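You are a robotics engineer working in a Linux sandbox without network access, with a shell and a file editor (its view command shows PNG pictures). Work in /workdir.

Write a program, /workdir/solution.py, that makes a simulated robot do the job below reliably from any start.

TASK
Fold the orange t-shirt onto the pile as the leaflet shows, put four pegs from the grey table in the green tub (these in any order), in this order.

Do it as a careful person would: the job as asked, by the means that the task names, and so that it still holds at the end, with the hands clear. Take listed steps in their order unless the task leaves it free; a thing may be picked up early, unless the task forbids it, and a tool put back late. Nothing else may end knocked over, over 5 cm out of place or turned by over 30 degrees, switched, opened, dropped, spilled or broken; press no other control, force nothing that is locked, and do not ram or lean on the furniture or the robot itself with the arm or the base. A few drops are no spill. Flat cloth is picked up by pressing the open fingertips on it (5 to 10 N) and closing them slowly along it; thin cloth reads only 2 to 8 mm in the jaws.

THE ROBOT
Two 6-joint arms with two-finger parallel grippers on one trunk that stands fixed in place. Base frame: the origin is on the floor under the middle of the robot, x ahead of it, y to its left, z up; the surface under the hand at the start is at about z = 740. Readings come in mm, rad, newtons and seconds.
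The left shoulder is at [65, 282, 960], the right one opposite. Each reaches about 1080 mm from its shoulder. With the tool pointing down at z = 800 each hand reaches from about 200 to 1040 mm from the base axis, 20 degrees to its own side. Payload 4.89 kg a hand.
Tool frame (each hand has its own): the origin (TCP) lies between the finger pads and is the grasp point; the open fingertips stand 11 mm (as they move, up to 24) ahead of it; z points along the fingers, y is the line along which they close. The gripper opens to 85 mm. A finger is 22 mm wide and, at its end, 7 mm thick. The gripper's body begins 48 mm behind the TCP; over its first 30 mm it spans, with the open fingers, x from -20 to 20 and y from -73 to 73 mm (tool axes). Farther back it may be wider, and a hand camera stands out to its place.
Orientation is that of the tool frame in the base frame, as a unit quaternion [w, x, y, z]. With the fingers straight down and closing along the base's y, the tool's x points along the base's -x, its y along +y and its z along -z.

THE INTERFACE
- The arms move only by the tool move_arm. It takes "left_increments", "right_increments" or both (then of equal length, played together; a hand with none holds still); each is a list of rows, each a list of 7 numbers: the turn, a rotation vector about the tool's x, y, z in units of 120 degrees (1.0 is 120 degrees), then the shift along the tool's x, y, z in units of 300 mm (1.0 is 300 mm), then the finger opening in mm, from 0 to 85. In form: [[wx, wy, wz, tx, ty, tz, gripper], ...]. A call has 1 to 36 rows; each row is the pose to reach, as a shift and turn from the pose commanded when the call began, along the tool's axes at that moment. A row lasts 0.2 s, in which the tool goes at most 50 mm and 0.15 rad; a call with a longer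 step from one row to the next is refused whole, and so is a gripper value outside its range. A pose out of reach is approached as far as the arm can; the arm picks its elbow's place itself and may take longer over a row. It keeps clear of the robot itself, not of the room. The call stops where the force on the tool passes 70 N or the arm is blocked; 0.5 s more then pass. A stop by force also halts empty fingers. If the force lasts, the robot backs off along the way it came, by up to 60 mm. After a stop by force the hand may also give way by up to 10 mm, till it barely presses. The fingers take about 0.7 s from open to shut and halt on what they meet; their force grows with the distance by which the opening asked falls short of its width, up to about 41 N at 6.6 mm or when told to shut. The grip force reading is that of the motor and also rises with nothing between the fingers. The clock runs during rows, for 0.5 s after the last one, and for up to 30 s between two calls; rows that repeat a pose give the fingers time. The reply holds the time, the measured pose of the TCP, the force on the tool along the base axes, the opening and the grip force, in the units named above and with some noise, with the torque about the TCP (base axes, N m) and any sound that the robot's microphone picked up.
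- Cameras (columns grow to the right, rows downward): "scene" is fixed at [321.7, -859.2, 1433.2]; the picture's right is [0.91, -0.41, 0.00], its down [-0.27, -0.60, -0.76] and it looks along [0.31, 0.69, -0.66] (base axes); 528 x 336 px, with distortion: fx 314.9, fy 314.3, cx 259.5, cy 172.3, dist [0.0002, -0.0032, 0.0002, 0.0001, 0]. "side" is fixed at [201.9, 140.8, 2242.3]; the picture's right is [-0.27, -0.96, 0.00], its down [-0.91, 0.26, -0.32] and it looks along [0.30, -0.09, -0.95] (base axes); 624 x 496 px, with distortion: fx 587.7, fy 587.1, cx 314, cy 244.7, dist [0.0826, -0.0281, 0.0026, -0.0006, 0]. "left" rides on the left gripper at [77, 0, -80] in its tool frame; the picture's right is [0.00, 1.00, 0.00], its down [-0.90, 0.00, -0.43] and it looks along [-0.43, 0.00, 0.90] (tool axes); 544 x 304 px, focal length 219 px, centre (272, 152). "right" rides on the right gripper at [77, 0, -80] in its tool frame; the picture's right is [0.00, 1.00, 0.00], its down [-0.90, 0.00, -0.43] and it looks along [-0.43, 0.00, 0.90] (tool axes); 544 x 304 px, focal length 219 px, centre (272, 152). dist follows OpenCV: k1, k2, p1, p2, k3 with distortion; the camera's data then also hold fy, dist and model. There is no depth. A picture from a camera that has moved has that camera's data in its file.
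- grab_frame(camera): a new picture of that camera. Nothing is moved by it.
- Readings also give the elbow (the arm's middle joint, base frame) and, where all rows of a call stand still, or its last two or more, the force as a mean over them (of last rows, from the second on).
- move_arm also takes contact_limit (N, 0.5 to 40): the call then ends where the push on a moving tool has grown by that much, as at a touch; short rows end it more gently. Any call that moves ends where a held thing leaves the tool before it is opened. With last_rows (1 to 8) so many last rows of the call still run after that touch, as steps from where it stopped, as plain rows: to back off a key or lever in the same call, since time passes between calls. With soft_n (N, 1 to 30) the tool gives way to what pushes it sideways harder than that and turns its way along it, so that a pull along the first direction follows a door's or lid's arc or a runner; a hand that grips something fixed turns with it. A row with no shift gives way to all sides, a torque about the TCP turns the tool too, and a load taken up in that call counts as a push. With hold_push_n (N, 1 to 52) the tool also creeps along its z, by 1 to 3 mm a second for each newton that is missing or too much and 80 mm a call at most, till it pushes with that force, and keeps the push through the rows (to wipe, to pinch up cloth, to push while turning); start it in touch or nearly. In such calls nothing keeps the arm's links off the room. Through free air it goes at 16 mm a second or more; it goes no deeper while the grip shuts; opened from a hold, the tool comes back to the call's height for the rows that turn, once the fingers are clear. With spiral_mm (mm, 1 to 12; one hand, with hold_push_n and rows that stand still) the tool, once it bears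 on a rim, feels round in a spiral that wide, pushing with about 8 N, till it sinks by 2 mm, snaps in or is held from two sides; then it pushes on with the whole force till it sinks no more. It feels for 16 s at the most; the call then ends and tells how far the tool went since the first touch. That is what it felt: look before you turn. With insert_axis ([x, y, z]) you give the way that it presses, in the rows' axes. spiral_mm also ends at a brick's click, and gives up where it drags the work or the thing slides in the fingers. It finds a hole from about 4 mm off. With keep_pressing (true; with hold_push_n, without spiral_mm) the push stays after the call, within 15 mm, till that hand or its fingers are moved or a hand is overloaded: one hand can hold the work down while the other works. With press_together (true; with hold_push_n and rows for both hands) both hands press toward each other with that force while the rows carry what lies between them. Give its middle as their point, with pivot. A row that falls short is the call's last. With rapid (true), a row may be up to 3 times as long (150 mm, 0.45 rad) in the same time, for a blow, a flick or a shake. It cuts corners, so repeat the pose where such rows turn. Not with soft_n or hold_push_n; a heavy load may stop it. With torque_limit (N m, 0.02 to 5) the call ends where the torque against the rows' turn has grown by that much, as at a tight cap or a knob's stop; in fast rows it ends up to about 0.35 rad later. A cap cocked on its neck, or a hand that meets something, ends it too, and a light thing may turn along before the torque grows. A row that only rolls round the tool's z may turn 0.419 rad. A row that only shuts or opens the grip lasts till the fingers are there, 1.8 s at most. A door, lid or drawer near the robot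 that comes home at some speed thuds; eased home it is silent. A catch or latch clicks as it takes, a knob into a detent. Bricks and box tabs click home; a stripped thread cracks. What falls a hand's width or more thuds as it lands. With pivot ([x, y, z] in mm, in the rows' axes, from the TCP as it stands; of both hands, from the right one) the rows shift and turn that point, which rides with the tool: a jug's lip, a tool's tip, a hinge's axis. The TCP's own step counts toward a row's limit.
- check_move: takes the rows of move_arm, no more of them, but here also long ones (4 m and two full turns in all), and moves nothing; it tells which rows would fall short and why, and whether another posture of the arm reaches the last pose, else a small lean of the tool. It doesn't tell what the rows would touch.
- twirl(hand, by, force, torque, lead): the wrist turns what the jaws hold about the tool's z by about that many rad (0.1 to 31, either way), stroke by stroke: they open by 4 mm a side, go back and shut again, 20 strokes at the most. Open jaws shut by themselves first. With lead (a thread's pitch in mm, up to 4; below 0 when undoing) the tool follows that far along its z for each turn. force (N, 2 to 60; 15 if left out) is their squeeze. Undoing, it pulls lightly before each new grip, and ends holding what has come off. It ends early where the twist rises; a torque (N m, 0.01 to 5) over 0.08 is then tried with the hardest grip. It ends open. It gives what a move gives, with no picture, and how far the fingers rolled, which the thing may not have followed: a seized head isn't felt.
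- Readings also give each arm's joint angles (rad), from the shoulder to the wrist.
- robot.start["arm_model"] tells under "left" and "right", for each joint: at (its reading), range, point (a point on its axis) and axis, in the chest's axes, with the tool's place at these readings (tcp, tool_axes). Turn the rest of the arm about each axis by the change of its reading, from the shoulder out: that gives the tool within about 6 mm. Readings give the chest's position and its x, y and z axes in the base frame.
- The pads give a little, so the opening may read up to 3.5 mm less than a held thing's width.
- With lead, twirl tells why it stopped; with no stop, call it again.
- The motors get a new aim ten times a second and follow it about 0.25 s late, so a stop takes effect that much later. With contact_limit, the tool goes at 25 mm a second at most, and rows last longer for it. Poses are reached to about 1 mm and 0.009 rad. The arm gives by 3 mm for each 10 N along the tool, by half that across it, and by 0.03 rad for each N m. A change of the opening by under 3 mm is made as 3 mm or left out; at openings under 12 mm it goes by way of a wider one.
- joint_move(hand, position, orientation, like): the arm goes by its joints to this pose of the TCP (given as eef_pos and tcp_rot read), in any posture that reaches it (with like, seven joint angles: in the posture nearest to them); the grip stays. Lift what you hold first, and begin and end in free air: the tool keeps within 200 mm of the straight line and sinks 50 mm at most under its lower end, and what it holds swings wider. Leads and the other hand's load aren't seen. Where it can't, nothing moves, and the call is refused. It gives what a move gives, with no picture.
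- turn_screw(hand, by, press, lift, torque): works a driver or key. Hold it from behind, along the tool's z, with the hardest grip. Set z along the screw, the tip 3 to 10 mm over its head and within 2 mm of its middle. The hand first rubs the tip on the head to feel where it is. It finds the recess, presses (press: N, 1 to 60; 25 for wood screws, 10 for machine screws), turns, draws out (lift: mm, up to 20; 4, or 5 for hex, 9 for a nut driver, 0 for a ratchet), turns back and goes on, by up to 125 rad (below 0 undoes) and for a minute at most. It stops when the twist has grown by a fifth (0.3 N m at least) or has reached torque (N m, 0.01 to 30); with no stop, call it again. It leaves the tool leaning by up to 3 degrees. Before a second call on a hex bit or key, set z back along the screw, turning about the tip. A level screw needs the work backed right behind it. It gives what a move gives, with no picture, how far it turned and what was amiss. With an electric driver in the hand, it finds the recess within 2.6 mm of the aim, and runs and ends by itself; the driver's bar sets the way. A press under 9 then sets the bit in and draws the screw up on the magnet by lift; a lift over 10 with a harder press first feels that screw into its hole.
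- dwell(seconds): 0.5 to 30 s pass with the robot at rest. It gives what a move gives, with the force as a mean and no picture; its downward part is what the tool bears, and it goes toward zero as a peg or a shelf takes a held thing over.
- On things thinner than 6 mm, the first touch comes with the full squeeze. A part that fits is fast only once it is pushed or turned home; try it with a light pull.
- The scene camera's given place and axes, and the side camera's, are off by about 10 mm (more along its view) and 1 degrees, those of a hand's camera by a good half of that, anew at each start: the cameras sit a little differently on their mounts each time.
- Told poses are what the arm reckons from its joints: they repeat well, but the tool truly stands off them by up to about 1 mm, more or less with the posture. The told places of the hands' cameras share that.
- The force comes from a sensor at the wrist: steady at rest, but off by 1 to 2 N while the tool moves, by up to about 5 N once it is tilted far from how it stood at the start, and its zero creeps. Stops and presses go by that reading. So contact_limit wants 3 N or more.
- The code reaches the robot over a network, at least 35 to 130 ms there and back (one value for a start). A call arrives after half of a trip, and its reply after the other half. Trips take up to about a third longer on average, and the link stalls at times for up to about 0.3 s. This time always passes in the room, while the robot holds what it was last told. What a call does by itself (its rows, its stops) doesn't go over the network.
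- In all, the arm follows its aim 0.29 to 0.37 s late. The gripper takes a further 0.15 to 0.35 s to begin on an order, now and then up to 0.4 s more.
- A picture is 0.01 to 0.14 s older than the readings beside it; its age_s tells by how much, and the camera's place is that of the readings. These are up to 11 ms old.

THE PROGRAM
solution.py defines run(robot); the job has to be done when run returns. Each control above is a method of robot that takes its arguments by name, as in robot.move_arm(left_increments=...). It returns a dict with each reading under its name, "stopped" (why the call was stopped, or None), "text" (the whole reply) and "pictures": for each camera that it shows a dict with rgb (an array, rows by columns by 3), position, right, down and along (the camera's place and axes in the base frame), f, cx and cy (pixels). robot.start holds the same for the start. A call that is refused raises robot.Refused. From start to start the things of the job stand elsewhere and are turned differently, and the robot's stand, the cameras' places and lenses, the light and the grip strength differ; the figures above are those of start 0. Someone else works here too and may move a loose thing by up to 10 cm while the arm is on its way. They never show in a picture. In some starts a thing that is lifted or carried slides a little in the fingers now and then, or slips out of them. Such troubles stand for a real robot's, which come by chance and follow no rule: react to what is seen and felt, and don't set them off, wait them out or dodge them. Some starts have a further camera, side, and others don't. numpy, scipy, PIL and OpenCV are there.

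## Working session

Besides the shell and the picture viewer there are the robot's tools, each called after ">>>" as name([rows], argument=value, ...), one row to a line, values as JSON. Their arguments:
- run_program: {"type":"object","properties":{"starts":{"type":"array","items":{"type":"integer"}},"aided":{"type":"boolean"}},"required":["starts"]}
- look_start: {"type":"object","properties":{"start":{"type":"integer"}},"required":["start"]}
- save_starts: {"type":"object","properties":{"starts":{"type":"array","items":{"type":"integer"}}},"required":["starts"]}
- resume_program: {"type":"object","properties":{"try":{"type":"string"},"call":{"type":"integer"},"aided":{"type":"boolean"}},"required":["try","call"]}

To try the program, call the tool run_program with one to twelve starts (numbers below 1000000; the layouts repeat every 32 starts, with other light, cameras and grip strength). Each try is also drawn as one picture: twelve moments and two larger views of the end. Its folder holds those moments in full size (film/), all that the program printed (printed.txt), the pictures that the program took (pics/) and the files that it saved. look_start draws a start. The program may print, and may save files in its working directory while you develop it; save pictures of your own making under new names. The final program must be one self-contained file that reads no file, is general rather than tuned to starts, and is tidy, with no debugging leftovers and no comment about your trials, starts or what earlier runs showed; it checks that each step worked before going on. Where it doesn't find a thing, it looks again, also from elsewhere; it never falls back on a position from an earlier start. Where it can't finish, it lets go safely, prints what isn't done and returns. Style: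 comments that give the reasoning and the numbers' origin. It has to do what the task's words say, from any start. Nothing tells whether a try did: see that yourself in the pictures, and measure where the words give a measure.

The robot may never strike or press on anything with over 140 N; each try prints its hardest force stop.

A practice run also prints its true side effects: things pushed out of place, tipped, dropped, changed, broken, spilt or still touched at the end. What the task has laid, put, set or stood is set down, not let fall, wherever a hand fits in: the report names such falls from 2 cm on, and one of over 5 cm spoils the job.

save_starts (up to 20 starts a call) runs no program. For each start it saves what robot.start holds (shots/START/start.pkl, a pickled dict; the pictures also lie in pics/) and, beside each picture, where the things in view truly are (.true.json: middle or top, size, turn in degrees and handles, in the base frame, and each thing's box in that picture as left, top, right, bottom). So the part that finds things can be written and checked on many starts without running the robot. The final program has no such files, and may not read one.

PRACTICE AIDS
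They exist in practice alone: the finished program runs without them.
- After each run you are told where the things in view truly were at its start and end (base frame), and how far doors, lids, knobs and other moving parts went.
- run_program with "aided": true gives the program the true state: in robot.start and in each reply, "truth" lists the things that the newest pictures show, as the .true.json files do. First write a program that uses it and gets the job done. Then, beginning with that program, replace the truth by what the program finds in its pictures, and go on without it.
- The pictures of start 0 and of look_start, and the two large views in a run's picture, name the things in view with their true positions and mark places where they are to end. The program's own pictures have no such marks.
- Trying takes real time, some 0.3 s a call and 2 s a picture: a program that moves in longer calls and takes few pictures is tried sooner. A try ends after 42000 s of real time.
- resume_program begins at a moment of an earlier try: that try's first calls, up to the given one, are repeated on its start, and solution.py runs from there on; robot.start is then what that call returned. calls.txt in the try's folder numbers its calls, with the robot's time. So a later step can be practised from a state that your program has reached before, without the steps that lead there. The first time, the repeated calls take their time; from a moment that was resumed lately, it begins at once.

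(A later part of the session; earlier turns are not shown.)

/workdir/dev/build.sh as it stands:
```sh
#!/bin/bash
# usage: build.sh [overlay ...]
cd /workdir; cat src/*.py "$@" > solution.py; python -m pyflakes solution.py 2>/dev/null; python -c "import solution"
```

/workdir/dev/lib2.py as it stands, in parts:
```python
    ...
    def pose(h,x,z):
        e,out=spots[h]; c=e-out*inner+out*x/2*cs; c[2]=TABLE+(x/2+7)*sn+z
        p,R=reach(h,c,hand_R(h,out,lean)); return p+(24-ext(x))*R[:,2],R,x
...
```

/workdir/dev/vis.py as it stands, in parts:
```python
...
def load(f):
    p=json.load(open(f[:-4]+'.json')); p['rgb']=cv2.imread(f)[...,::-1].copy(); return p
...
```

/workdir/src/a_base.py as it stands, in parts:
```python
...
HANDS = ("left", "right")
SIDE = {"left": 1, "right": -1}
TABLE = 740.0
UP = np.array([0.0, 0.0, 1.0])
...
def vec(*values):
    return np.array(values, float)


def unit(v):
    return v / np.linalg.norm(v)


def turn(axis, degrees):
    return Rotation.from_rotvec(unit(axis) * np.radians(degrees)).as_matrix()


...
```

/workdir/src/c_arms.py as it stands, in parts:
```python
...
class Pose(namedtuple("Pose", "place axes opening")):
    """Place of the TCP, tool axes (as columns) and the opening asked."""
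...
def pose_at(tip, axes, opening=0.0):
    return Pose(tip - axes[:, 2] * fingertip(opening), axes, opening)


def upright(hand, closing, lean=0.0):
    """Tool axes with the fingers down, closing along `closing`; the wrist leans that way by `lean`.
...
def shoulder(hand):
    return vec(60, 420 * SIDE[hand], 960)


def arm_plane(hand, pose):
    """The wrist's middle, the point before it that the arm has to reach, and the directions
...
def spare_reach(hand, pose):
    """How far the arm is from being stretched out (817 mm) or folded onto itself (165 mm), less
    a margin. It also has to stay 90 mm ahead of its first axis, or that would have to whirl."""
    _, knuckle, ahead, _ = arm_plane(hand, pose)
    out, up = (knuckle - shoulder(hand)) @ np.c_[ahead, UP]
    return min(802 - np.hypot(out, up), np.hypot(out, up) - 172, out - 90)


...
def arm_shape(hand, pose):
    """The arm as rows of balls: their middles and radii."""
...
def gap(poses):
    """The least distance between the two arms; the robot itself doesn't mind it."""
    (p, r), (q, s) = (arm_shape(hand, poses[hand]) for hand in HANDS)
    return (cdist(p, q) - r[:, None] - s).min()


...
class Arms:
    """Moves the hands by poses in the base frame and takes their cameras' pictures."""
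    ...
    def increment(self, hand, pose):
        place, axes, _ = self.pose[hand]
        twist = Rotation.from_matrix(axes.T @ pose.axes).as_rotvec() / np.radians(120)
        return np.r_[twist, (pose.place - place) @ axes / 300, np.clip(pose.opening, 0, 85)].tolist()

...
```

View /tmp/t.png

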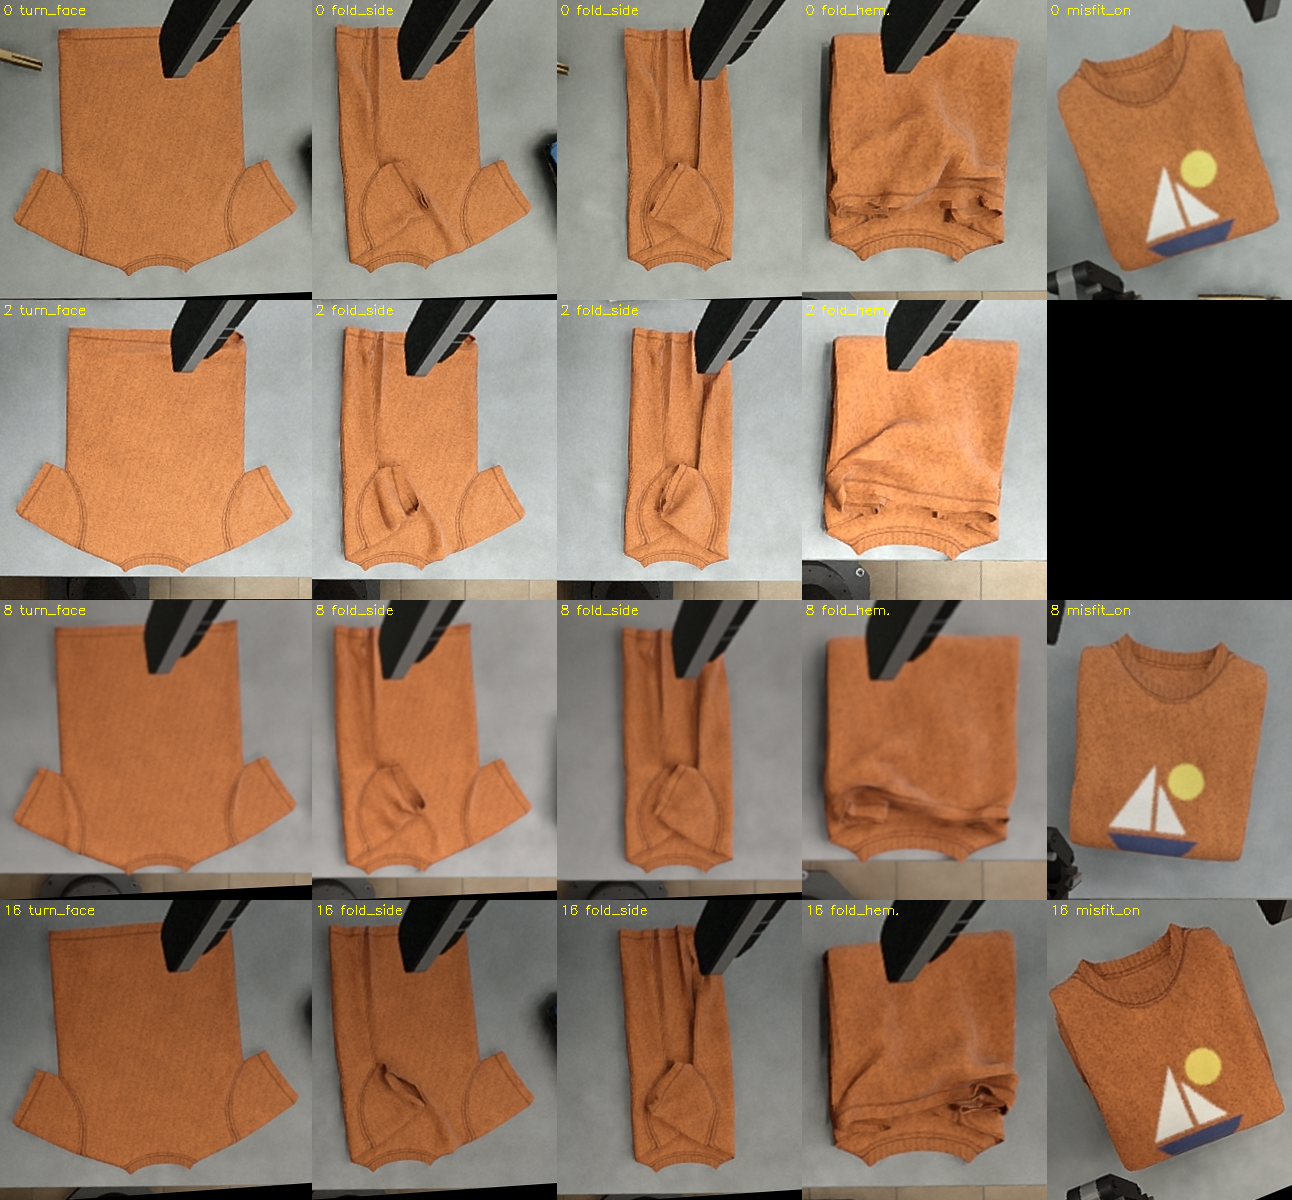

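View /tmp/u.png

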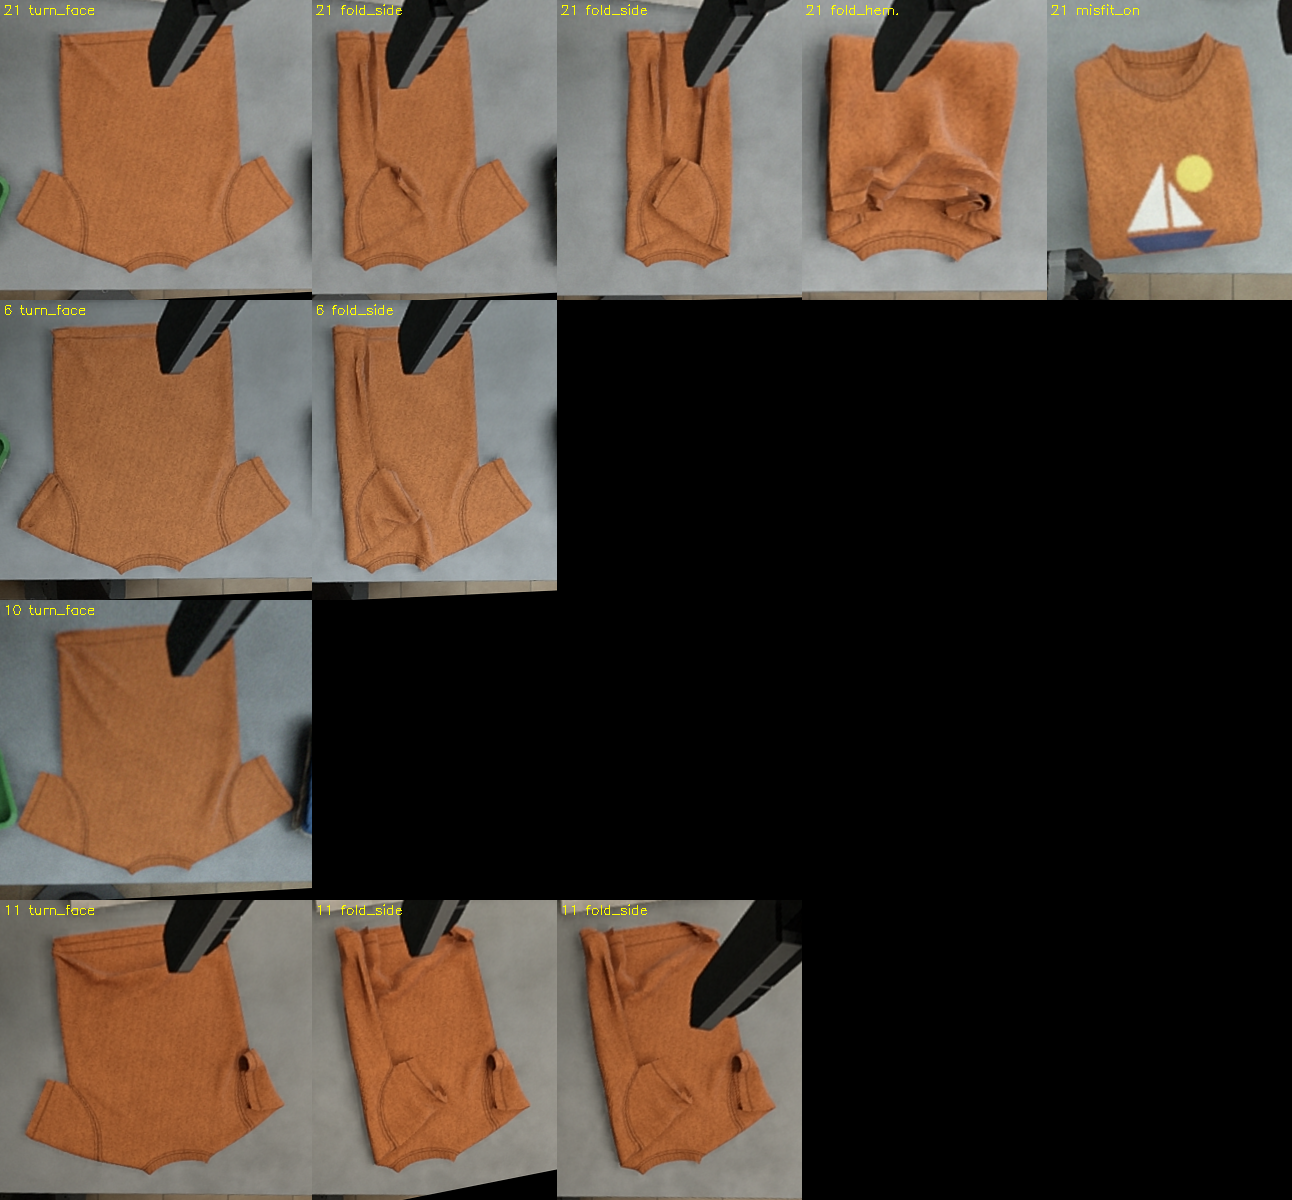

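```bash
cd /workdir; cat > dev/o_probe.py <<'E'


def run(robot):
    import pickle, time
    arms = Arms(robot); rng = np.random.default_rng(int(abs(robot.start["left_eef_pos"][0]) * 10)); out = []
    t0 = time.time()
    while time.time() - t0 < 420:
        # a pair of poses 0..250 mm apart, approached from 300 mm farther apart
        mid = vec(rng.uniform(280, 850), rng.uniform(-520, 250), TABLE + rng.uniform(20, 300))
        way = turn(UP, 90 + rng.uniform(-100, 100))[:, 0]
        P = {}
        for h, s in SIDE.items():
            lean = Rotation.from_rotvec(np.r_[rng.normal(0, 16, 2), 0], degrees=True).as_matrix()
            ax = lean @ upright(h, turn(UP, rng.choice([0, 90]) + rng.normal(0, 20))[:, 0])
            P[h] = pose_at(mid + s * way * 45 + UP * rng.normal(0, 10), ax, 30.)
        ap = unit(way + vec(0, 1.0, 0))
        seq = [{h: P[h]._replace(place=P[h].place + SIDE[h] * ap * d) for h in HANDS} for d in np.linspace(170, 0, 35)]
        seq = [q for q in seq if min(spare_reach(*i) for i in q.items()) > 0]
        if len(seq) < 30 or gap(seq[0]) < 70 or gap(seq[-1]) > 25: continue
        try:
            r = robot.check_move(**{h + "_increments": [arms.increment(h, q[h]) for q in seq] for h in HANDS})
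        except robot.Refused as e:
            print("refused", e); continue
        out.append(([{h: tuple(q[h]) for h in HANDS} for q in seq], r["text"]))
        if len(out) < 3: print(list(r), r["text"][:700])
    pickle.dump(out, open("probe.pkl", "wb")); print(len(out))
E
dev/build.sh dev/o_probe.py
```

```text
(no output)
```

>>> run_program(starts=[0,1,2], aided=true)

```text
start 0: the program ran to its end; ended at 100 s after 752 calls; force stops 0; side effects: none; picture: runs/013_start0/film.png
truly, at the start (base frame, mm): orange t-shirt middle [646.0, -35.0, 742.0], its own corners (two of the hem, then the upper outer ends) [[408.0, 121.0, 742.0], [423.0, -211.0, 742.0], [771.0, -281.0, 744.0], [750.0, 218.0, 750.0]], the middle of its top edge [848.0, -26.0, 742.0], 100% lying open; peg middle [995.0, -328.0, 748.0], turned 30.0 degrees; green tub top [535.0, 443.0, 743.0], turned 143.0 degrees; peg middle [914.0, 477.0, 748.0], turned -174.0 degrees; peg middle [780.0, 233.0, 748.0], turned -106.0 degrees; peg middle [372.0, -478.0, 748.0], turned 87.0 degrees; green tub middle [535.0, 443.0, 767.0], turned 143.0 degrees; folded t-shirt middle [559.0, -394.0, 771.0], turned -73.0 degrees; folded t-shirt middle [562.0, -398.0, 750.0], turned -75.0 degrees
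truly, at the end (base frame, mm): orange t-shirt middle [646.0, -35.0, 742.0], its own corners (two of the hem, then the upper outer ends) [[408.0, 121.0, 742.0], [423.0, -211.0, 742.0], [771.0, -281.0, 744.0], [750.0, 218.0, 750.0]], the middle of its top edge [848.0, -26.0, 742.0], 100% lying open; peg middle [995.0, -328.0, 748.0], turned 30.0 degrees; green tub top [535.0, 443.0, 743.0], turned 143.0 degrees; peg middle [914.0, 477.0, 748.0], turned -174.0 degrees; peg middle [780.0, 233.0, 748.0], turned -106.0 degrees; peg middle [372.0, -478.0, 748.0], turned 87.0 degrees; green tub middle [535.0, 443.0, 767.0], turned 143.0 degrees; folded t-shirt middle [559.0, -394.0, 771.0], turned -73.0 degrees; folded t-shirt middle [562.0, -398.0, 750.0], turned -75.0 degrees
['stopped', 'text', 'every row is in reach', 'truth', 'pictures'] every row is in reach
['stopped', 'text', 'every row is in reach', 'truth', 'pictures'] every row is in reach
752

start 1: the program ran to its end; ended at 75 s after 854 calls; force stops 0; side effects: none; picture: runs/013_start1/film.png
truly, at the start (base frame, mm): orange t-shirt middle [521.0, -130.0, 742.0], its own corners (two of the hem, then the upper outer ends) [[281.0, 24.0, 742.0], [299.0, -308.0, 742.0], [649.0, -376.0, 743.0], [623.0, 128.0, 743.0]], the middle of its top edge [724.0, -119.0, 742.0], 100% lying open; peg middle [504.0, 470.0, 748.0], turned -23.0 degrees; green tub top [462.0, 285.0, 743.0], turned 52.0 degrees; peg middle [759.0, 192.0, 748.0], turned 170.0 degrees; peg middle [945.0, -542.0, 748.0], turned -14.0 degrees; peg middle [706.0, -484.0, 748.0], turned -162.0 degrees; green tub middle [462.0, 285.0, 767.0], turned 52.0 degrees; folded t-shirt middle [422.0, -546.0, 771.0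], turned -81.0 degrees; folded t-shirt middle [424.0, -549.0, 750.0], turned -84.0 degrees
truly, at the end (base frame, mm): orange t-shirt middle [521.0, -130.0, 742.0], its own corners (two of the hem, then the upper outer ends) [[281.0, 24.0, 742.0], [299.0, -308.0, 742.0], [649.0, -376.0, 743.0], [623.0, 128.0, 743.0]], the middle of its top edge [724.0, -119.0, 742.0], 100% lying open; peg middle [504.0, 470.0, 748.0], turned -23.0 degrees; green tub top [462.0, 285.0, 743.0], turned 52.0 degrees; peg middle [759.0, 192.0, 748.0], turned 170.0 degrees; peg middle [945.0, -542.0, 748.0], turned -14.0 degrees; peg middle [706.0, -484.0, 748.0], turned -162.0 degrees; green tub middle [462.0, 285.0, 767.0], turned 52.0 degrees; folded t-shirt middle [422.0, -546.0, 771.0], turned -81.0 degrees; folded t-shirt middle [424.0, -549.0, 750.0], turned -84.0 degrees
['stopped', 'text', 'every row is in reach', 'truth', 'pictures'] every row is in reach
['stopped', 'text', 'every row is in reach', 'truth', 'pictures'] every row is in reach
854

start 2: the program ran to its end; ended at 87 s after 777 calls; force stops 0; side effects: none; picture: runs/013_start2/film.png
truly, at the start (base frame, mm): orange t-shirt middle [513.0, -2.0, 742.0], its own corners (two of the hem, then the upper outer ends) [[281.0, 164.0, 742.0], [282.0, -169.0, 742.0], [628.0, -254.0, 743.0], [627.0, 250.0, 743.0]], the middle of its top edge [716.0, -2.0, 742.0], 100% lying open; peg middle [659.0, -370.0, 748.0], turned 27.0 degrees; peg middle [754.0, 523.0, 748.0], turned 157.0 degrees; peg middle [942.0, 390.0, 748.0], turned 10.0 degrees; peg middle [663.0, -514.0, 748.0], turned 87.0 degrees; green tub middle [461.0, 428.0, 767.0], turned 17.0 degrees; folded t-shirt middle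 [420.0, -458.0, 771.0], turned -99.0 degrees; folded t-shirt middle [417.0, -472.0, 750.0], turned -102.0 degrees
truly, at the end (base frame, mm): orange t-shirt middle [513.0, -2.0, 742.0], its own corners (two of the hem, then the upper outer ends) [[281.0, 164.0, 742.0], [282.0, -169.0, 742.0], [628.0, -254.0, 743.0], [627.0, 250.0, 743.0]], the middle of its top edge [716.0, -2.0, 742.0], 100% lying open; peg middle [659.0, -370.0, 748.0], turned 27.0 degrees; peg middle [754.0, 523.0, 748.0], turned 157.0 degrees; peg middle [942.0, 390.0, 748.0], turned 10.0 degrees; peg middle [663.0, -514.0, 748.0], turned 87.0 degrees; green tub middle [461.0, 428.0, 767.0], turned 17.0 degrees; folded t-shirt middle [420.0, -458.0, 771.0], turned -99.0 degrees; folded t-shirt middle [417.0, -472.0, 750.0], turned -102.0 degrees
['stopped', 'text', 'every row is in reach', 'truth', 'pictures'] every row is in reach
['stopped', 'text', 'every row is in reach', 'truth', 'pictures'] every row is in reach
777
```

```bash
cd /workdir; python - <<'E'
import pickle,re,collections
D=sum((pickle.load(open(f'runs/013_start{s}/probe.pkl','rb')) for s in (0,1,2)),[])
C=collections.Counter(re.sub(r'[\d.]+','#',t)[:200] for _,t in D)
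for k,v in C.most_common(8): print(v,repr(k))
for _,t in D:
    if 'other arm' in t: print(t[:900]); break
E
```

```text
1957 'every row is in reach'
264 'left hand would fall short: row # (row #: the arm would meet the other arm; short by # mm and # rad; another posture of the arm reaches the last pose)'
70 'right hand would fall short: row # (row #: the arm would meet the other arm; short by # mm and # rad; another posture of the arm reaches the last pose)'
18 'left hand would fall short: row # (row #: the arm would meet the other arm; short by # mm and # rad; no clear posture reaches the last pose from here; it does with the tool turned by [-#, -#, -#] rad '
10 'left hand would fall short: row # (row #: the arm would meet the other arm; short by # mm and # rad; no clear posture reaches the last pose from here; it does with the tool turned by [-#, -#, #] rad a'
10 'left hand would fall short: row # (row #: the arm would meet the other arm; short by # mm and # rad; no clear posture reaches the last pose from here; it does with the tool turned by [#, -#, -#] rad a'
9 'left hand would fall short: row # (row #: the arm would meet the other arm; short by # mm and # rad; no clear posture reaches the last pose from here; it does with the tool turned by [-#, #, -#] rad a'
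7 'left hand would fall short: row # (row #: the arm would meet the other arm; short by # mm and # rad; no clear posture reaches the last pose from here; it does with the tool turned by [-#, #, #] rad ab'
left hand would fall short: row 35 (row 35: the arm would meet the other arm; short by 3.0 mm and 0.0 rad; another posture of the arm reaches the last pose)
```

```bash
cd /workdir; cat > /tmp/an.py <<'E'
import pickle,re,collections,sys; sys.path[:0]=['/workdir','/workdir/dev']
import numpy as np, solution as S, lib
from scipy.spatial.distance import cdist
names='upper elbow fore w1 w2 body cam f1 k1 f2 k2'.split()
def pairs(q):
    (p,r),(s,t)=(S.arm_shape(h,q[h]) for h in S.HANDS)
    return (cdist(p,s)-r[:,None]-t).reshape(10,11,10,11).min((0,2))
rows=[];ok=[]
for s in (0,1,2):
    for seq,t in pickle.load(open(f'runs/013_start{s}/probe.pkl','rb')):
        seq=[{h:S.Pose(*q[h]) for h in q} for q in seq]
        m=re.match(r'(\w+) hand would fall short: row (\d+) \(row \d+: the arm would meet the other arm; short by ([\d.]+)',t)
        if m:
            k=int(m[2])-1; G=pairs(seq[k]); i,j=np.unravel_index(G.argmin(),G.shape)
            rows.append((m[1],k,len(seq),float(m[3]),G.min(),names[i],names[j]))
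        elif t.startswith('every'):
            G=pairs(seq[-1]); i,j=np.unravel_index(G.argmin(),G.shape); ok.append((G.min(),names[i],names[j]))
print(collections.Counter(r[2]-r[1] for r in rows).most_common(10))
print(np.percentile([r[3] for r in rows],[0,10,50,90,100]))
for k,v in collections.Counter(r[5:] for r in rows).most_common(14): print(k,v,np.percentile([r[4] for r in rows if r[5:]==k],[0,10,50,90,100]).round())
print('ok')
for k,v in collections.Counter(r[1:] for r in ok).most_common(14): print(k,v,np.percentile([r[0] for r in ok if r[1:]==k],[0,10,50,90,100]).round())
E
python /tmp/an.py
```

```text
[(1, 34), (2, 32), (9, 32), (5, 28), (10, 25), (6, 25), (4, 24), (12, 23), (3, 22), (7, 21)]
[3. 3. 4. 5. 6.]
('body', 'body') 102 [-28. -13.  -9.  -2.  14.]
('body', 'w1') 54 [-13. -11.  -2.  12.  20.]
('body', 'w2') 52 [-14. -13. -11.  -6.  -3.]
('w2', 'body') 52 [-16. -13. -10.  -3.  -0.]
('w1', 'body') 38 [-13. -10.  -1.  13.  15.]
('cam', 'body') 16 [-39. -37. -12.  -3.   7.]
('k2', 'body') 14 [-41. -34. -16.  -1.   3.]
('body', 'cam') 13 [-34. -28. -17.   0.  11.]
('w1', 'w2') 12 [-10. -10.   6.  12.  13.]
('w2', 'w1') 12 [-12. -11.  -8.   9.  12.]
('w2', 'w2') 9 [-14. -13. -11.  -5.  -4.]
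('k2', 'k1') 6 [-29. -28. -20. -18. -17.]
('body', 'k1') 6 [-33. -30. -23.  -8.  -5.]
('k1', 'k1') 3 [-13.  -9.   7.  11.  12.]
ok
('body', 'body') 307 [-85. -75. -30.  14.  25.]
('k2', 'k1') 221 [-30. -19.   4.  21.  25.]
('body', 'k1') 154 [-52. -25.   2.  20.  25.]
('k2', 'body') 147 [-52. -38.  -3.  19.  25.]
('body', 'w1') 119 [-85. -74. -42.   5.  20.]
('body', 'w2') 119 [-85. -80. -48. -11.  16.]
('cam', 'body') 118 [-66. -52. -13.  12.  24.]
('body', 'cam') 114 [-62. -52. -18.   8.  23.]
('w2', 'w2') 96 [-86. -84. -74. -24.   4.]
('w2', 'body') 92 [-85. -81. -61. -15.   1.]
('k1', 'k1') 71 [-27. -20.   4.  19.  25.]
('k2', 'cam') 67 [-37. -28.  -8.  19.  24.]
('w1', 'body') 67 [-83. -77. -48.   7.  20.]
('cam', 'k1') 59 [-37. -25.  -0.  17.  24.]
```

```bash
cd /workdir; cat >> /tmp/an.py <<'E'
print('---')
X=[]
for s in (0,1,2):
    for n,(seq,t) in enumerate(pickle.load(open(f'runs/013_start{s}/probe.pkl','rb'))):
        seq=[{h:S.Pose(*q[h]) for h in q} for q in seq]; g=S.gap(seq[-1])
        if g<-40:
            a,b=seq[-1]['left'].place,seq[-1]['right'].place
            X.append((s,n,'other arm' in t,g,*a,*(a-b),len(seq),t.startswith('every')))
X=np.array(X,float)
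print(len(X),[X[X[:,0]==s,2].mean() for s in range(3)])
for k in range(1,11): print(k,np.percentile(X[X[:,2]==1,k],[0,10,50,90,100]).round(),np.percentile(X[X[:,11]==1,k],[0,10,50,90,100]).round())
E
python /tmp/an.py | sed -n '/---/,$p'
```

```text
---
858 [np.float64(0.28346456692913385), np.float64(0.31962025316455694), np.float64(0.3159722222222222)]
1 [  2.  47. 424. 725. 852.] [  1.  71. 374. 692. 853.]
2 [1. 1. 1. 1. 1.] [0. 0. 0. 0. 0.]
3 [-87. -82. -67. -48. -40.] [-86. -82. -64. -45. -40.]
4 [241. 338. 502. 705. 877.] [238. 338. 511. 717. 880.]
5 [-420. -214.    2.  203.  283.] [-471. -245.  -13.  200.  286.]
6 [ 764.  807.  920. 1026. 1072.] [ 774.  806.  923. 1034. 1086.]
7 [-102.  -83.    7.   82.  113.] [-102.  -83.  -13.   83.  126.]
8 [-22.  -3.  47.  78. 117.] [-31.  -6.  45.  79. 124.]
9 [-38. -19.  -1.  18.  34.] [-53. -18.  -0.  17.  39.]
10 [30. 35. 35. 35. 35.] [30. 35. 35. 35. 35.]
```

```bash
cd /workdir; cat > /tmp/an2.py <<'E'
import pickle,re,collections,sys; sys.path[:0]=['/workdir','/workdir/dev']
import numpy as np, solution as S, lib
from scipy.spatial.distance import cdist
names='upper elbow fore fore2 w1 w2 w3 body cam f1 k1 f2 k2'.split(); N=len(names)
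def shape(hand,pose):
    wrist, knuckle, ahead, left = S.arm_plane(hand, pose); UP=S.UP
    base, out, (x, y, z) = S.shoulder(hand), S.SIDE[hand] * left, pose.axes.T
    far, high = (knuckle - base) @ np.c_[ahead, UP]
    span = np.clip(np.hypot(far, high), 40, 816)
    rise = np.arctan2(high, far) + np.arccos((425 ** 2 + span ** 2 - 392 ** 2) / (850 * span))
    elbow, tcp = base + 425 * (ahead * np.cos(rise) + UP * np.sin(rise)), pose.place
    e=(wrist-knuckle)/10
    links = [(base - 138 * out, elbow - 138 * out, 50), (elbow - 147 * out, elbow - 27 * out, 55),
             (elbow - 7 * out, knuckle + 127 * out, 38),(knuckle+125*out,knuckle+69*out,38), (knuckle + 147 * out, knuckle+7*out, 40),
             (knuckle-e, wrist+e, 40), (wrist - 20 * z, wrist+60*z, 40),(wrist+60*z, tcp - 100 * z, 40),
             (tcp - 80 * z, tcp - 85 * z + 77 * x, 24)]
    for s in (y, -y):
        pad = s * (pose.opening / 2 + 3)
        links += [(pose.tip + pad - 8 * z, tcp + pad - 20 * z, 9),
                  (tcp + pad + 6 * s - 28 * z, tcp + 50 * s - 68 * z, 16)]
    starts, ends, radii = (np.array(column) for column in zip(*links))
    middles = starts + (ends - starts) * np.linspace(0, 1, 20)[:, None, None]
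    return middles.reshape(-1, 3), np.tile(radii, 20)
def pairs(q):
    (p,r),(s,t)=(shape(h,q[h]) for h in S.HANDS)
    return (cdist(p,s)-r[:,None]-t).reshape(20,N,20,N).min((0,2))
rows=[];Q=[]
for s in (0,1,2):
    for seq,t in pickle.load(open(f'runs/013_start{s}/probe.pkl','rb')):
        seq=[{h:S.Pose(*q[h]) for h in q} for q in seq]
        m=re.match(r'(\w+) hand would fall short: row (\d+) \(row \d+: the arm would meet the other arm; short by ([\d.]+)',t)
        if m:
            k=int(m[2])-1; G=pairs(seq[k]); i,j=np.unravel_index(G.argmin(),G.shape); Q.append(seq[k])
            rows.append((m[1],k,len(seq),float(m[3]),G.min(),names[i],names[j]))
if __name__=='__main__':
  for k,v in collections.Counter(r[5:] for r in rows).most_common(24): print(k,v,np.percentile([r[4] for r in rows if r[5:]==k],[0,10,50,90,100]).round())
E
python /tmp/an2.py; python - <<'E'
import pickle,numpy as np
s=pickle.load(open('/workdir/shots/0/start.pkl','rb'))
for j in s['arm_model']['left']['joints'] if 'joints' in s['arm_model']['left'] else s['arm_model']['left'].items(): print(j)
E
```

```text
('w2', 'w2') 175 [-15. -12.  -8.   3.  13.]
('w2', 'w3') 60 [-12.  -9.  -3.   3.   8.]
('w3', 'w2') 60 [-11.  -9.  -4.   7.  18.]
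('w3', 'w3') 18 [-1. -1.  1.  4.  6.]
('k2', 'body') 14 [-37. -30. -12.   3.   7.]
('body', 'cam') 11 [-30. -25. -13. -11.   8.]
('cam', 'body') 10 [-35. -33. -14.  -4.  -1.]
('body', 'body') 8 [-16. -12. -10.   0.   7.]
('w2', 'body') 8 [-5. -4. -2.  3.  4.]
('k2', 'k1') 7 [-30. -28. -20. -12.  -4.]
('body', 'k1') 6 [-29. -26. -14.  -4.  -1.]
('body', 'w2') 6 [-7. -5. -0. 12. 18.]
('k2', 'cam') 5 [-24. -23. -22. -18. -17.]
('cam', 'cam') 3 [-37. -35. -27. -23. -22.]
('k1', 'body') 2 [-11. -10. -10. -10. -10.]
('cam', 'w3') 2 [-0. -0.  1.  2.  2.]
('cam', 'k2') 2 [-14. -13.  -7.  -2.  -1.]
('k1', 'k1') 2 [-13. -11.  -3.   5.   7.]
('cam', 'upper') 1 [30. 30. 30. 30. 30.]
('w3', 'fore') 1 [5. 5. 5. 5. 5.]
('w2', 'w1') 1 [23. 23. 23. 23. 23.]
('cam', 'k1') 1 [-26. -26. -26. -26. -26.]
('fore', 'w3') 1 [6. 6. 6. 6. 6.]
('w3', 'body') 1 [19. 19. 19. 19. 19.]
('at', [-0.03578, 0.06301, 0.0, 1.71985, 1.78338, 1.57045, -0.03578])
('range', [[-2.96706, 2.96706], [-1.65806, 1.95477], [0.0, 0.0], [0.03491, 2.86234], [-1.15192, 4.76475], [-2.96706, 2.96706], [-3.05433, 3.05433]])
('point', [[60.0, 420.0, 0.0], [64.9, 282.1, 0.0], [64.9, 282.1, 0.0], [87.0, 414.0, 424.2], [470.0, 427.7, 341.6], [474.5, 300.8, 341.6], [574.5, 304.3, 241.7]])
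('axis', [[0.0, 0.0, -1.0], [-0.0358, 0.9994, 0.0], [0.0, 0.0, 0.0], [-0.0358, 0.9994, 0.0], [0.0358, -0.9994, 0.0], [0.9994, 0.0358, 0.0005], [-0.0005, 0.0003, 1.0]])
('slides', [False, False, False, False, False, False, False])
('tcp', [574.6, 304.3, 99.7])
('tool_axes', [[-1.0, 0.0, -0.0005], [0.0, 1.0, -0.0003], [0.0005, -0.0003, -1.0]])
```

```bash
cd /workdir; cat > /tmp/an3.py <<'E'
import pickle,re,collections,sys; sys.path[:0]=['/workdir','/workdir/dev']
import numpy as np, solution as S
from scipy.optimize import least_squares
Q=[]
for s in (0,1,2):
    for seq,t in pickle.load(open(f'runs/013_start{s}/probe.pkl','rb')):
        seq=[{h:S.Pose(*q[h]) for h in q} for q in seq]
        m=re.match(r'(\w+) hand would fall short: row (\d+) \(row \d+: the arm would meet the other arm; short by ([\d.]+)',t)
        if m:
            k=int(m[2])-1; q=dict(seq[k-1]); h=m[1]; q[h]=q[h]._replace(place=(seq[k][h].place+q[h].place)/2); Q.append((q,h))
def parts(hand,pose):
    wrist, knuckle, ahead, left = S.arm_plane(hand, pose); UP=S.UP
    base, out, (x, y, z) = S.shoulder(hand), S.SIDE[hand] * left, pose.axes.T
    far, high = (knuckle - base) @ np.c_[ahead, UP]
    span = np.clip(np.hypot(far, high), 40, 816)
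    rise = np.arctan2(high, far) + np.arccos((425 ** 2 + span ** 2 - 392 ** 2) / (850 * span))
    elbow = base + 425 * (ahead * np.cos(rise) + UP * np.sin(rise))
    return np.array([wrist,knuckle,out,x,y,z,elbow,pose.place,base,(wrist-knuckle)/100])
P={h:np.array([parts(h,q[h]) for q,_ in Q]).transpose(1,0,2) for h in S.HANDS}
x0=dict(w1r=40,w1a=7,w2r=40,w2a=10,w2b=10,w3r=40,w3a=20,br=40,bb=100,cr=24,cx=77,cz=85,kr=16,ky=50,kz=68,fr=9,fore=38,up=50)
names='upper fore w1 w2 w3 body cam f1 k1 f2 k2'.split(); N=len(names); M=12
def shape(h,p):
    wrist,knuckle,out,x,y,z,elbow,tcp,base,e=P[h]
    L=[(base-138*out,elbow-138*out,p['up']),(elbow-7*out,knuckle+127*out,p['fore']),(knuckle+147*out,knuckle+p['w1a']*out,p['w1r']),(knuckle-p['w2a']*e,wrist+p['w2b']*e,p['w2r']),
       (wrist-p['w3a']*z,wrist+60*z,p['w3r']),(wrist+60*z,tcp-p['bb']*z,p['br']),(tcp-80*z,tcp-p['cz']*z+p['cx']*x,p['cr'])]
    for s in (y,-y): L+=[(tcp+18*s+14*z,tcp+18*s-20*z,p['fr']),(tcp+24*s-28*z,tcp+p['ky']*s-p['kz']*z,p['kr'])]
    a=np.array([l[0] for l in L]);b=np.array([l[1] for l in L]);return a.transpose(1,0,2),b.transpose(1,0,2),np.array([l[2] for l in L])
def segd(a,b,c,d):
    u=b-a;v=d-c;w=a-c;A=(u*u).sum(-1);B=(u*v).sum(-1);C=(v*v).sum(-1);D=(u*w).sum(-1);E=(v*w).sum(-1)
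    s=np.clip((B*E-C*D)/np.maximum(A*C-B*B,1e-6),0,1); t=np.clip((B*s+E)/C,0,1); s=np.clip((B*t-D)/A,0,1)
    return np.linalg.norm(w+s[...,None]*u-t[...,None]*v,axis=-1)
def G(p):
    (a,b,r),(c,d,t)=shape('left',p),shape('right',p)
    return segd(a[:,:,None],b[:,:,None],c[:,None],d[:,None])-r[:,None]-t
K=list(x0); X0=np.array([x0[k] for k in K],float)
f=lambda x:np.r_[G(dict(zip(K,x))).min((1,2)),(x-X0)/8]
r=least_squares(f,X0,loss='soft_l1',f_scale=2); p=dict(zip(K,r.x.round(1))); print({k:float(v) for k,v in p.items()})
g=G(p); m=g.min((1,2)); idx=[np.unravel_index(a.argmin(),a.shape) for a in g]; lab=[tuple(sorted((names[i],names[j]))) for i,j in idx]
for k,v in collections.Counter(lab).most_common(20): print(k,v,np.percentile([a for a,l in zip(m,lab) if l==k],[0,10,50,90,100]).round())
for h in S.HANDS: print(h,np.percentile([a for a,(_,hh) in zip(m,Q) if hh==h],[0,10,50,90,100]).round())
E
python /tmp/an3.py
```

```text
{'w1r': 65.3, 'w1a': 42.2, 'w2r': 40.0, 'w2a': 27.7, 'w2b': 3.2, 'w3r': 41.4, 'w3a': 30.6, 'br': 37.5, 'bb': 141.9, 'cr': 3.7, 'cx': 98.6, 'cz': 105.5, 'kr': 1.1, 'ky': 75.8, 'kz': 69.9, 'fr': 5.2, 'fore': 38.7, 'up': 89.7}
('w2', 'w3') 201 [-10.  -2.   0.   2.   6.]
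('w3', 'w3') 108 [-6. -2. -0.  2.  3.]
('w2', 'w2') 63 [-4. -2. -0.  2.  4.]
('body', 'w3') 9 [-6. -3.  3. 22. 25.]
('w1', 'w2') 5 [-2. -2. -1.  5.  6.]
('body', 'cam') 4 [-7. -5. -1.  0.  0.]
('cam', 'w3') 4 [-8. -5.  3. 10. 13.]
('body', 'w2') 3 [ 2.  2.  5. 21. 25.]
('fore', 'w3') 2 [-1. -1. -0.  1.  1.]
('body', 'body') 2 [-4. -4. -4. -4. -4.]
('body', 'k1') 2 [-2. -1. -1.  0.  0.]
('cam', 'upper') 1 [0. 0. 0. 0. 0.]
('cam', 'cam') 1 [-0. -0. -0. -0. -0.]
('k1', 'k2') 1 [0. 0. 0. 0. 0.]
('k1', 'w2') 1 [2. 2. 2. 2. 2.]
left [-8. -2.  0.  2. 25.]
right [-10.  -3.  -1.   1.  22.]
```

```bash
cd /workdir; grep -E "turn_face_down" runs/012_start11/log.txt | cut -c1-230; echo; sed -n '/misfit/,$p' runs/012_start8/log.txt | grep -v "look_round" | sed 's/move_peg.//; s/travel.travel/tr/' | cut -c1-170 | head -60
```

```text
27.8 76s turn_face_down.take_hold.travel.travel l tip[241 -87  57] err[ 0.1  0.5 -0.2] w32.5 f[0 0 0] r tip[ 285 -395   58] err[ 0.3 -0.7  0.6] w32.5 f[ 1  0 -1]  
   pic 17 left turn_face_down.take_hold
   pic 18 right turn_face_down.take_hold
29.5 95s turn_face_down.take_hold l tip[243 -87   2] err[-0.4 -0.3 -0.2] w32.5 f[1 0 1] r tip[ 268 -393    6] err[ 0.   0.2 -0.3] w32.5 f[1 1 0]  
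32.6 207s turn_face_down.take_hold l tip[259 -87   2] err[-0.  -1.1  0.5] w2.9 f[-1 -2  5] r tip[ 267 -378    4] err[-0.1 -0.8 -1. ] w3.9 f[ 1 -1  5]  
36.1 299s turn_face_down.carry l tip[563 -70 475] err[ 2.  -0.8 -3.7] w2.3 f[ 0 -1  0] r tip[ 585 -361  475] err[-2.  -1.9 -2.3] w3.6 f[ 0  0 -1]  
39.0 355s turn_face_down.carry l tip[433 -77 230] err[ 0.7 -0.1 -2.6] w2.3 f[0 0 0] r tip[ 455 -368  230] err[-1.4 -1.1 -1.3] w3.6 f[ 0  1 -1]  
41.7 414s turn_face_down.carry l tip[634 -66   6] err[ 0.1  0.  -3.1] w2.3 f[-2  0  3] r tip[ 657 -357    6] err[-0.8  1.2 -0.1] w3.6 f[0 0 2]  
46.2 460s turn_face_down.release l tip[676 -64 102] err[ 0.2  0.1 -3.8] w37.2 f[0 0 0] r tip[ 659 -400   96] err[-1.4  0.6 -2.4] w35.6 f[ 2  1 -1]  
49.8 468s turn_face_down.see_shirt.look.travel.travel l tip[406 -61 376] err[ 1.  -0.8 -2.9] w85.3 f[-1  0  0] r tip[ 423 -401  376] err[-2.3 -1.1 -2.6] w85.3 f[ 1  0 -1]  
   pic 19 left turn_face_down.see_shirt.look
   pic 20 right turn_face_down.see_shirt.look

130.6 1763s misfit_on_pile.look.tr r tip[ 521 -441  295] err[-0.5  0.5 -2. ] w85.2 f[-1  0  0]  
   pic 36 right misfit_on_pile.look
148.3 1813s stand_by.tr l tip[502 371 220] err[-1.   1.1  2.7] w60.7 f[0 0 0]  
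151.5 1819s stand_by.tr r tip[ 541 -388  220] err[-0.1 -0.2  1.6] w60.7 f[0 0 0]  
155.4 1826s put_in_tub.pick_peg.tr l tip[805 351  76] err[-1.3  1.8  1.6] w60.7 f[1 0 1]  
   pic 45 left put_in_tub.pick_peg
157.0 1830s put_in_tub.pick_peg l tip[806 348  24] err[-0.5  0.1 -0.6] w39.6 f[1 1 0]  
158.6 1833s put_in_tub.pick_peg l tip[805 348   1] err[-0.4  0.1 -0.5] w39.6 f[1 0 0]  
160.5 1838s put_in_tub.pick_peg l tip[805 348   0] err[ 0.   0.1 -0.2] w16.1 f[ 1 -1  0]  
161.7 1841s put_in_tub.pick_peg l tip[805 348  45] err[-0.3  0.5  0.3] w16.1 f[ 0  0 -1]  
165.6 1853s put_in_tub.carry_peg.travel l tip[501 325  85] err[-0.5 -0.9 -0.9] w16.1 f[ 1 -1  0]  
   pic 46 left put_in_tub
166.7 1857s put_in_tub l tip[505 324  67] err[ 0.   0.1 -0.1] w16.1 f[0 0 0]  
170.2 1867s put_in_tub.set_down l tip[505 324   4] err[ 0.5 -0.2  6.7] w16.1 f[1 0 0] stopped in row 2 (left hand): the force on the tool changed by as much as was asked;
173.0 1873s put_in_tub.set_down l tip[505 324 110] err[ 0.3  0.1 -0. ] w26.4 f[0 1 0]  
176.9 1879s pass_on.pick_peg.tr l tip[1008  268   77] err[ 0.2  1.3 -0.7] w59.5 f[1 1 0]  
   pic 47 left pass_on.pick_peg
178.5 1884s pass_on.pick_peg l tip[1027  257   29] err[-0.1  0.2 -0.2] w39.6 f[1 0 0]  
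180.1 1886s pass_on.pick_peg l tip[1034  252    9] err[-0.3 -0.1  0.7] w39.6 f[1 1 1]  
182.3 1891s pass_on.pick_peg l tip[1034  251    8] err[-0.2 -0.2  2.3] w16.3 f[0 0 4]  
183.5 1895s pass_on.pick_peg l tip[1021  261   50] err[-0.2  0.6 -0.1] w16.3 f[1 0 0]  
187.7 1908s pass_on.carry_peg.travel l tip[ 497 -110   23] err[-0.2  1.2 -0.6] w16.3 f[2 0 0]  
189.2 1915s pass_on.set_down l tip[ 497 -109   10] err[0.  1.  8.2] w16.3 f[2 0 0] stopped in row 1 (left hand): the force on the tool changed by as much as was asked; th
192.0 1922s pass_on.set_down l tip[ 497 -109  110] err[-0.3  0.3  0.2] w26.4 f[ 1  0 -1]  
195.6 1930s pass_on.stand_by.tr l tip[502 371 220] err[-0.1 -0.  -1.1] w60.5 f[2 1 0]  
199.3 1940s put_in_tub.pick_peg.tr l tip[ 497 -110   76] err[-0.4 -0.3  0.1] w60.5 f[0 1 1]  
   pic 48 left put_in_tub.pick_peg
200.9 1945s put_in_tub.pick_peg l tip[ 498 -110   24] err[-0.4  0.1 -0.3] w40.3 f[0 0 0]  
202.5 1949s put_in_tub.pick_peg l tip[ 498 -111    2] err[-0.4 -0.1  0.2] w40.3 f[ 0 -1  0]  
204.6 1955s put_in_tub.pick_peg l tip[ 498 -111    1] err[ 0.   0.  -0.1] w16.1 f[ 0 -1  0]  
205.7 1960s put_in_tub.pick_peg l tip[ 498 -111   46] err[ 0.1  0.3 -0.7] w16.1 f[0 0 0]  
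208.9 1974s put_in_tub.carry_peg.travel l tip[494 355  86] err[ 2.3 -0.   0.4] w16.1 f[1 0 0]  
   pic 49 left put_in_tub
209.9 1978s put_in_tub l tip[494 355  68] err[0.1 0.8 0. ] w16.1 f[1 0 0]  
213.5 1994s put_in_tub.set_down l tip[495 356   6] err[0.9 0.7 8.1] w16.1 f[0 0 0] stopped in row 2 (left hand): the force on the tool changed by as much as was asked; th
216.2 2001s put_in_tub.set_down l tip[495 356 110] err[-0.5 -0.1 -0. ] w26.4 f[ 1  0 -1]  
218.4 2006s stand_by.tr l tip[502 371 220] err[-0.   0.4  0.1] w60.5 f[0 0 0]  
222.5 2014s pass_on.pick_peg.tr r tip[ 937 -347   76] err[-0.3 -0.2  1.8] w60.7 f[0 0 0]  
   pic 50 right pass_on.pick_peg
225.0 2020s pass_on.pick_peg r tip[ 934 -347   24] err[-0.6  0.1 -1.6] w40.8 f[0 0 1]  
226.6 2023s pass_on.pick_peg r tip[ 934 -347    1] err[-0.6  0.2 -0.7] w40.8 f[0 0 1]  
228.5 2029s pass_on.pick_peg r tip[ 934 -347    0] err[-0.1  0.   0.5] w16.1 f[-1  0  3]  
229.6 2035s pass_on.pick_peg r tip[ 934 -347   45] err[-0.5 -0.  -0.4] w16.1 f[0 0 0]  
233.4 2052s pass_on.carry_peg.travel r tip[ 496 -110   15] err[ 0.3  0.7 -0.4] w16.1 f[0 0 1]  
235.0 2059s pass_on.set_down r tip[ 497 -109    1] err[0.5 0.5 7.1] w16.1 f[0 0 1] stopped in row 1 (right hand): the force on the tool changed by as much as was asked; t
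237.7 2067s pass_on.set_down r tip[ 497 -109  110] err[-0.3 -0.2 -0.1] w26.4 f[0 1 0]  
240.5 2073s pass_on.stand_by.tr r tip[ 541 -388  220] err[-0.2 -0.   0.2] w59.5 f[0 0 0]  
244.1 2082s put_in_tub.pick_peg.tr l tip[ 497 -110   76] err[ 1.6 -1.4  3.4] w60.5 f[0 1 0]  
   pic 51 left put_in_tub.pick_peg
245.7 2086s put_in_tub.pick_peg l tip[ 499 -108   24] err[ 0.2  0.7 -0.6] w40.3 f[0 0 0]  
247.2 2090s put_in_tub.pick_peg l tip[ 499 -107    2] err[ 0.2  0.5 -0.2] w40.3 f[0 0 0]  
249.4 2095s put_in_tub.pick_peg l tip[ 499 -107    0] err[0. 0. 0.] w16.1 f[0 0 0]  
250.5 2099s put_in_tub.pick_peg l tip[ 499 -107   45] err[-0.7  0.  -0.4] w16.1 f[ 0  0 -1]  
255.3 2117s put_in_tub.carry_peg.travel l tip[481 334  85] err[-0.7 -0.4  1.8] w16.1 f[1 0 0]  
   pic 52 left put_in_tub
256.4 2124s put_in_tub l tip[475 331  67] err[ 0.2 -0.3  0. ] w16.1 f[0 0 1]  
259.3 2137s put_in_tub.set_down l tip[476 331  20] err[ 0.7 -0.1  7.2] w16.1 f[1 0 0] stopped in row 2 (left hand): the force on the tool changed by as much as was asked;
261.8 2144s put_in_tub.set_down l tip[476 331 110] err[-0.2  0.   0.4] w25.9 f[0 0 0]  
266.4 2153s stand_by.tr l tip[502 371 220] err[-0.6 -0.   0.2] w60.5 f[ 0 -1  0]  
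269.2 2158s pass_on.pick_peg.tr r tip[ 832 -506   76] err[-0.4 -0.5  0.5] w59.5 f[0 0 1]  
```

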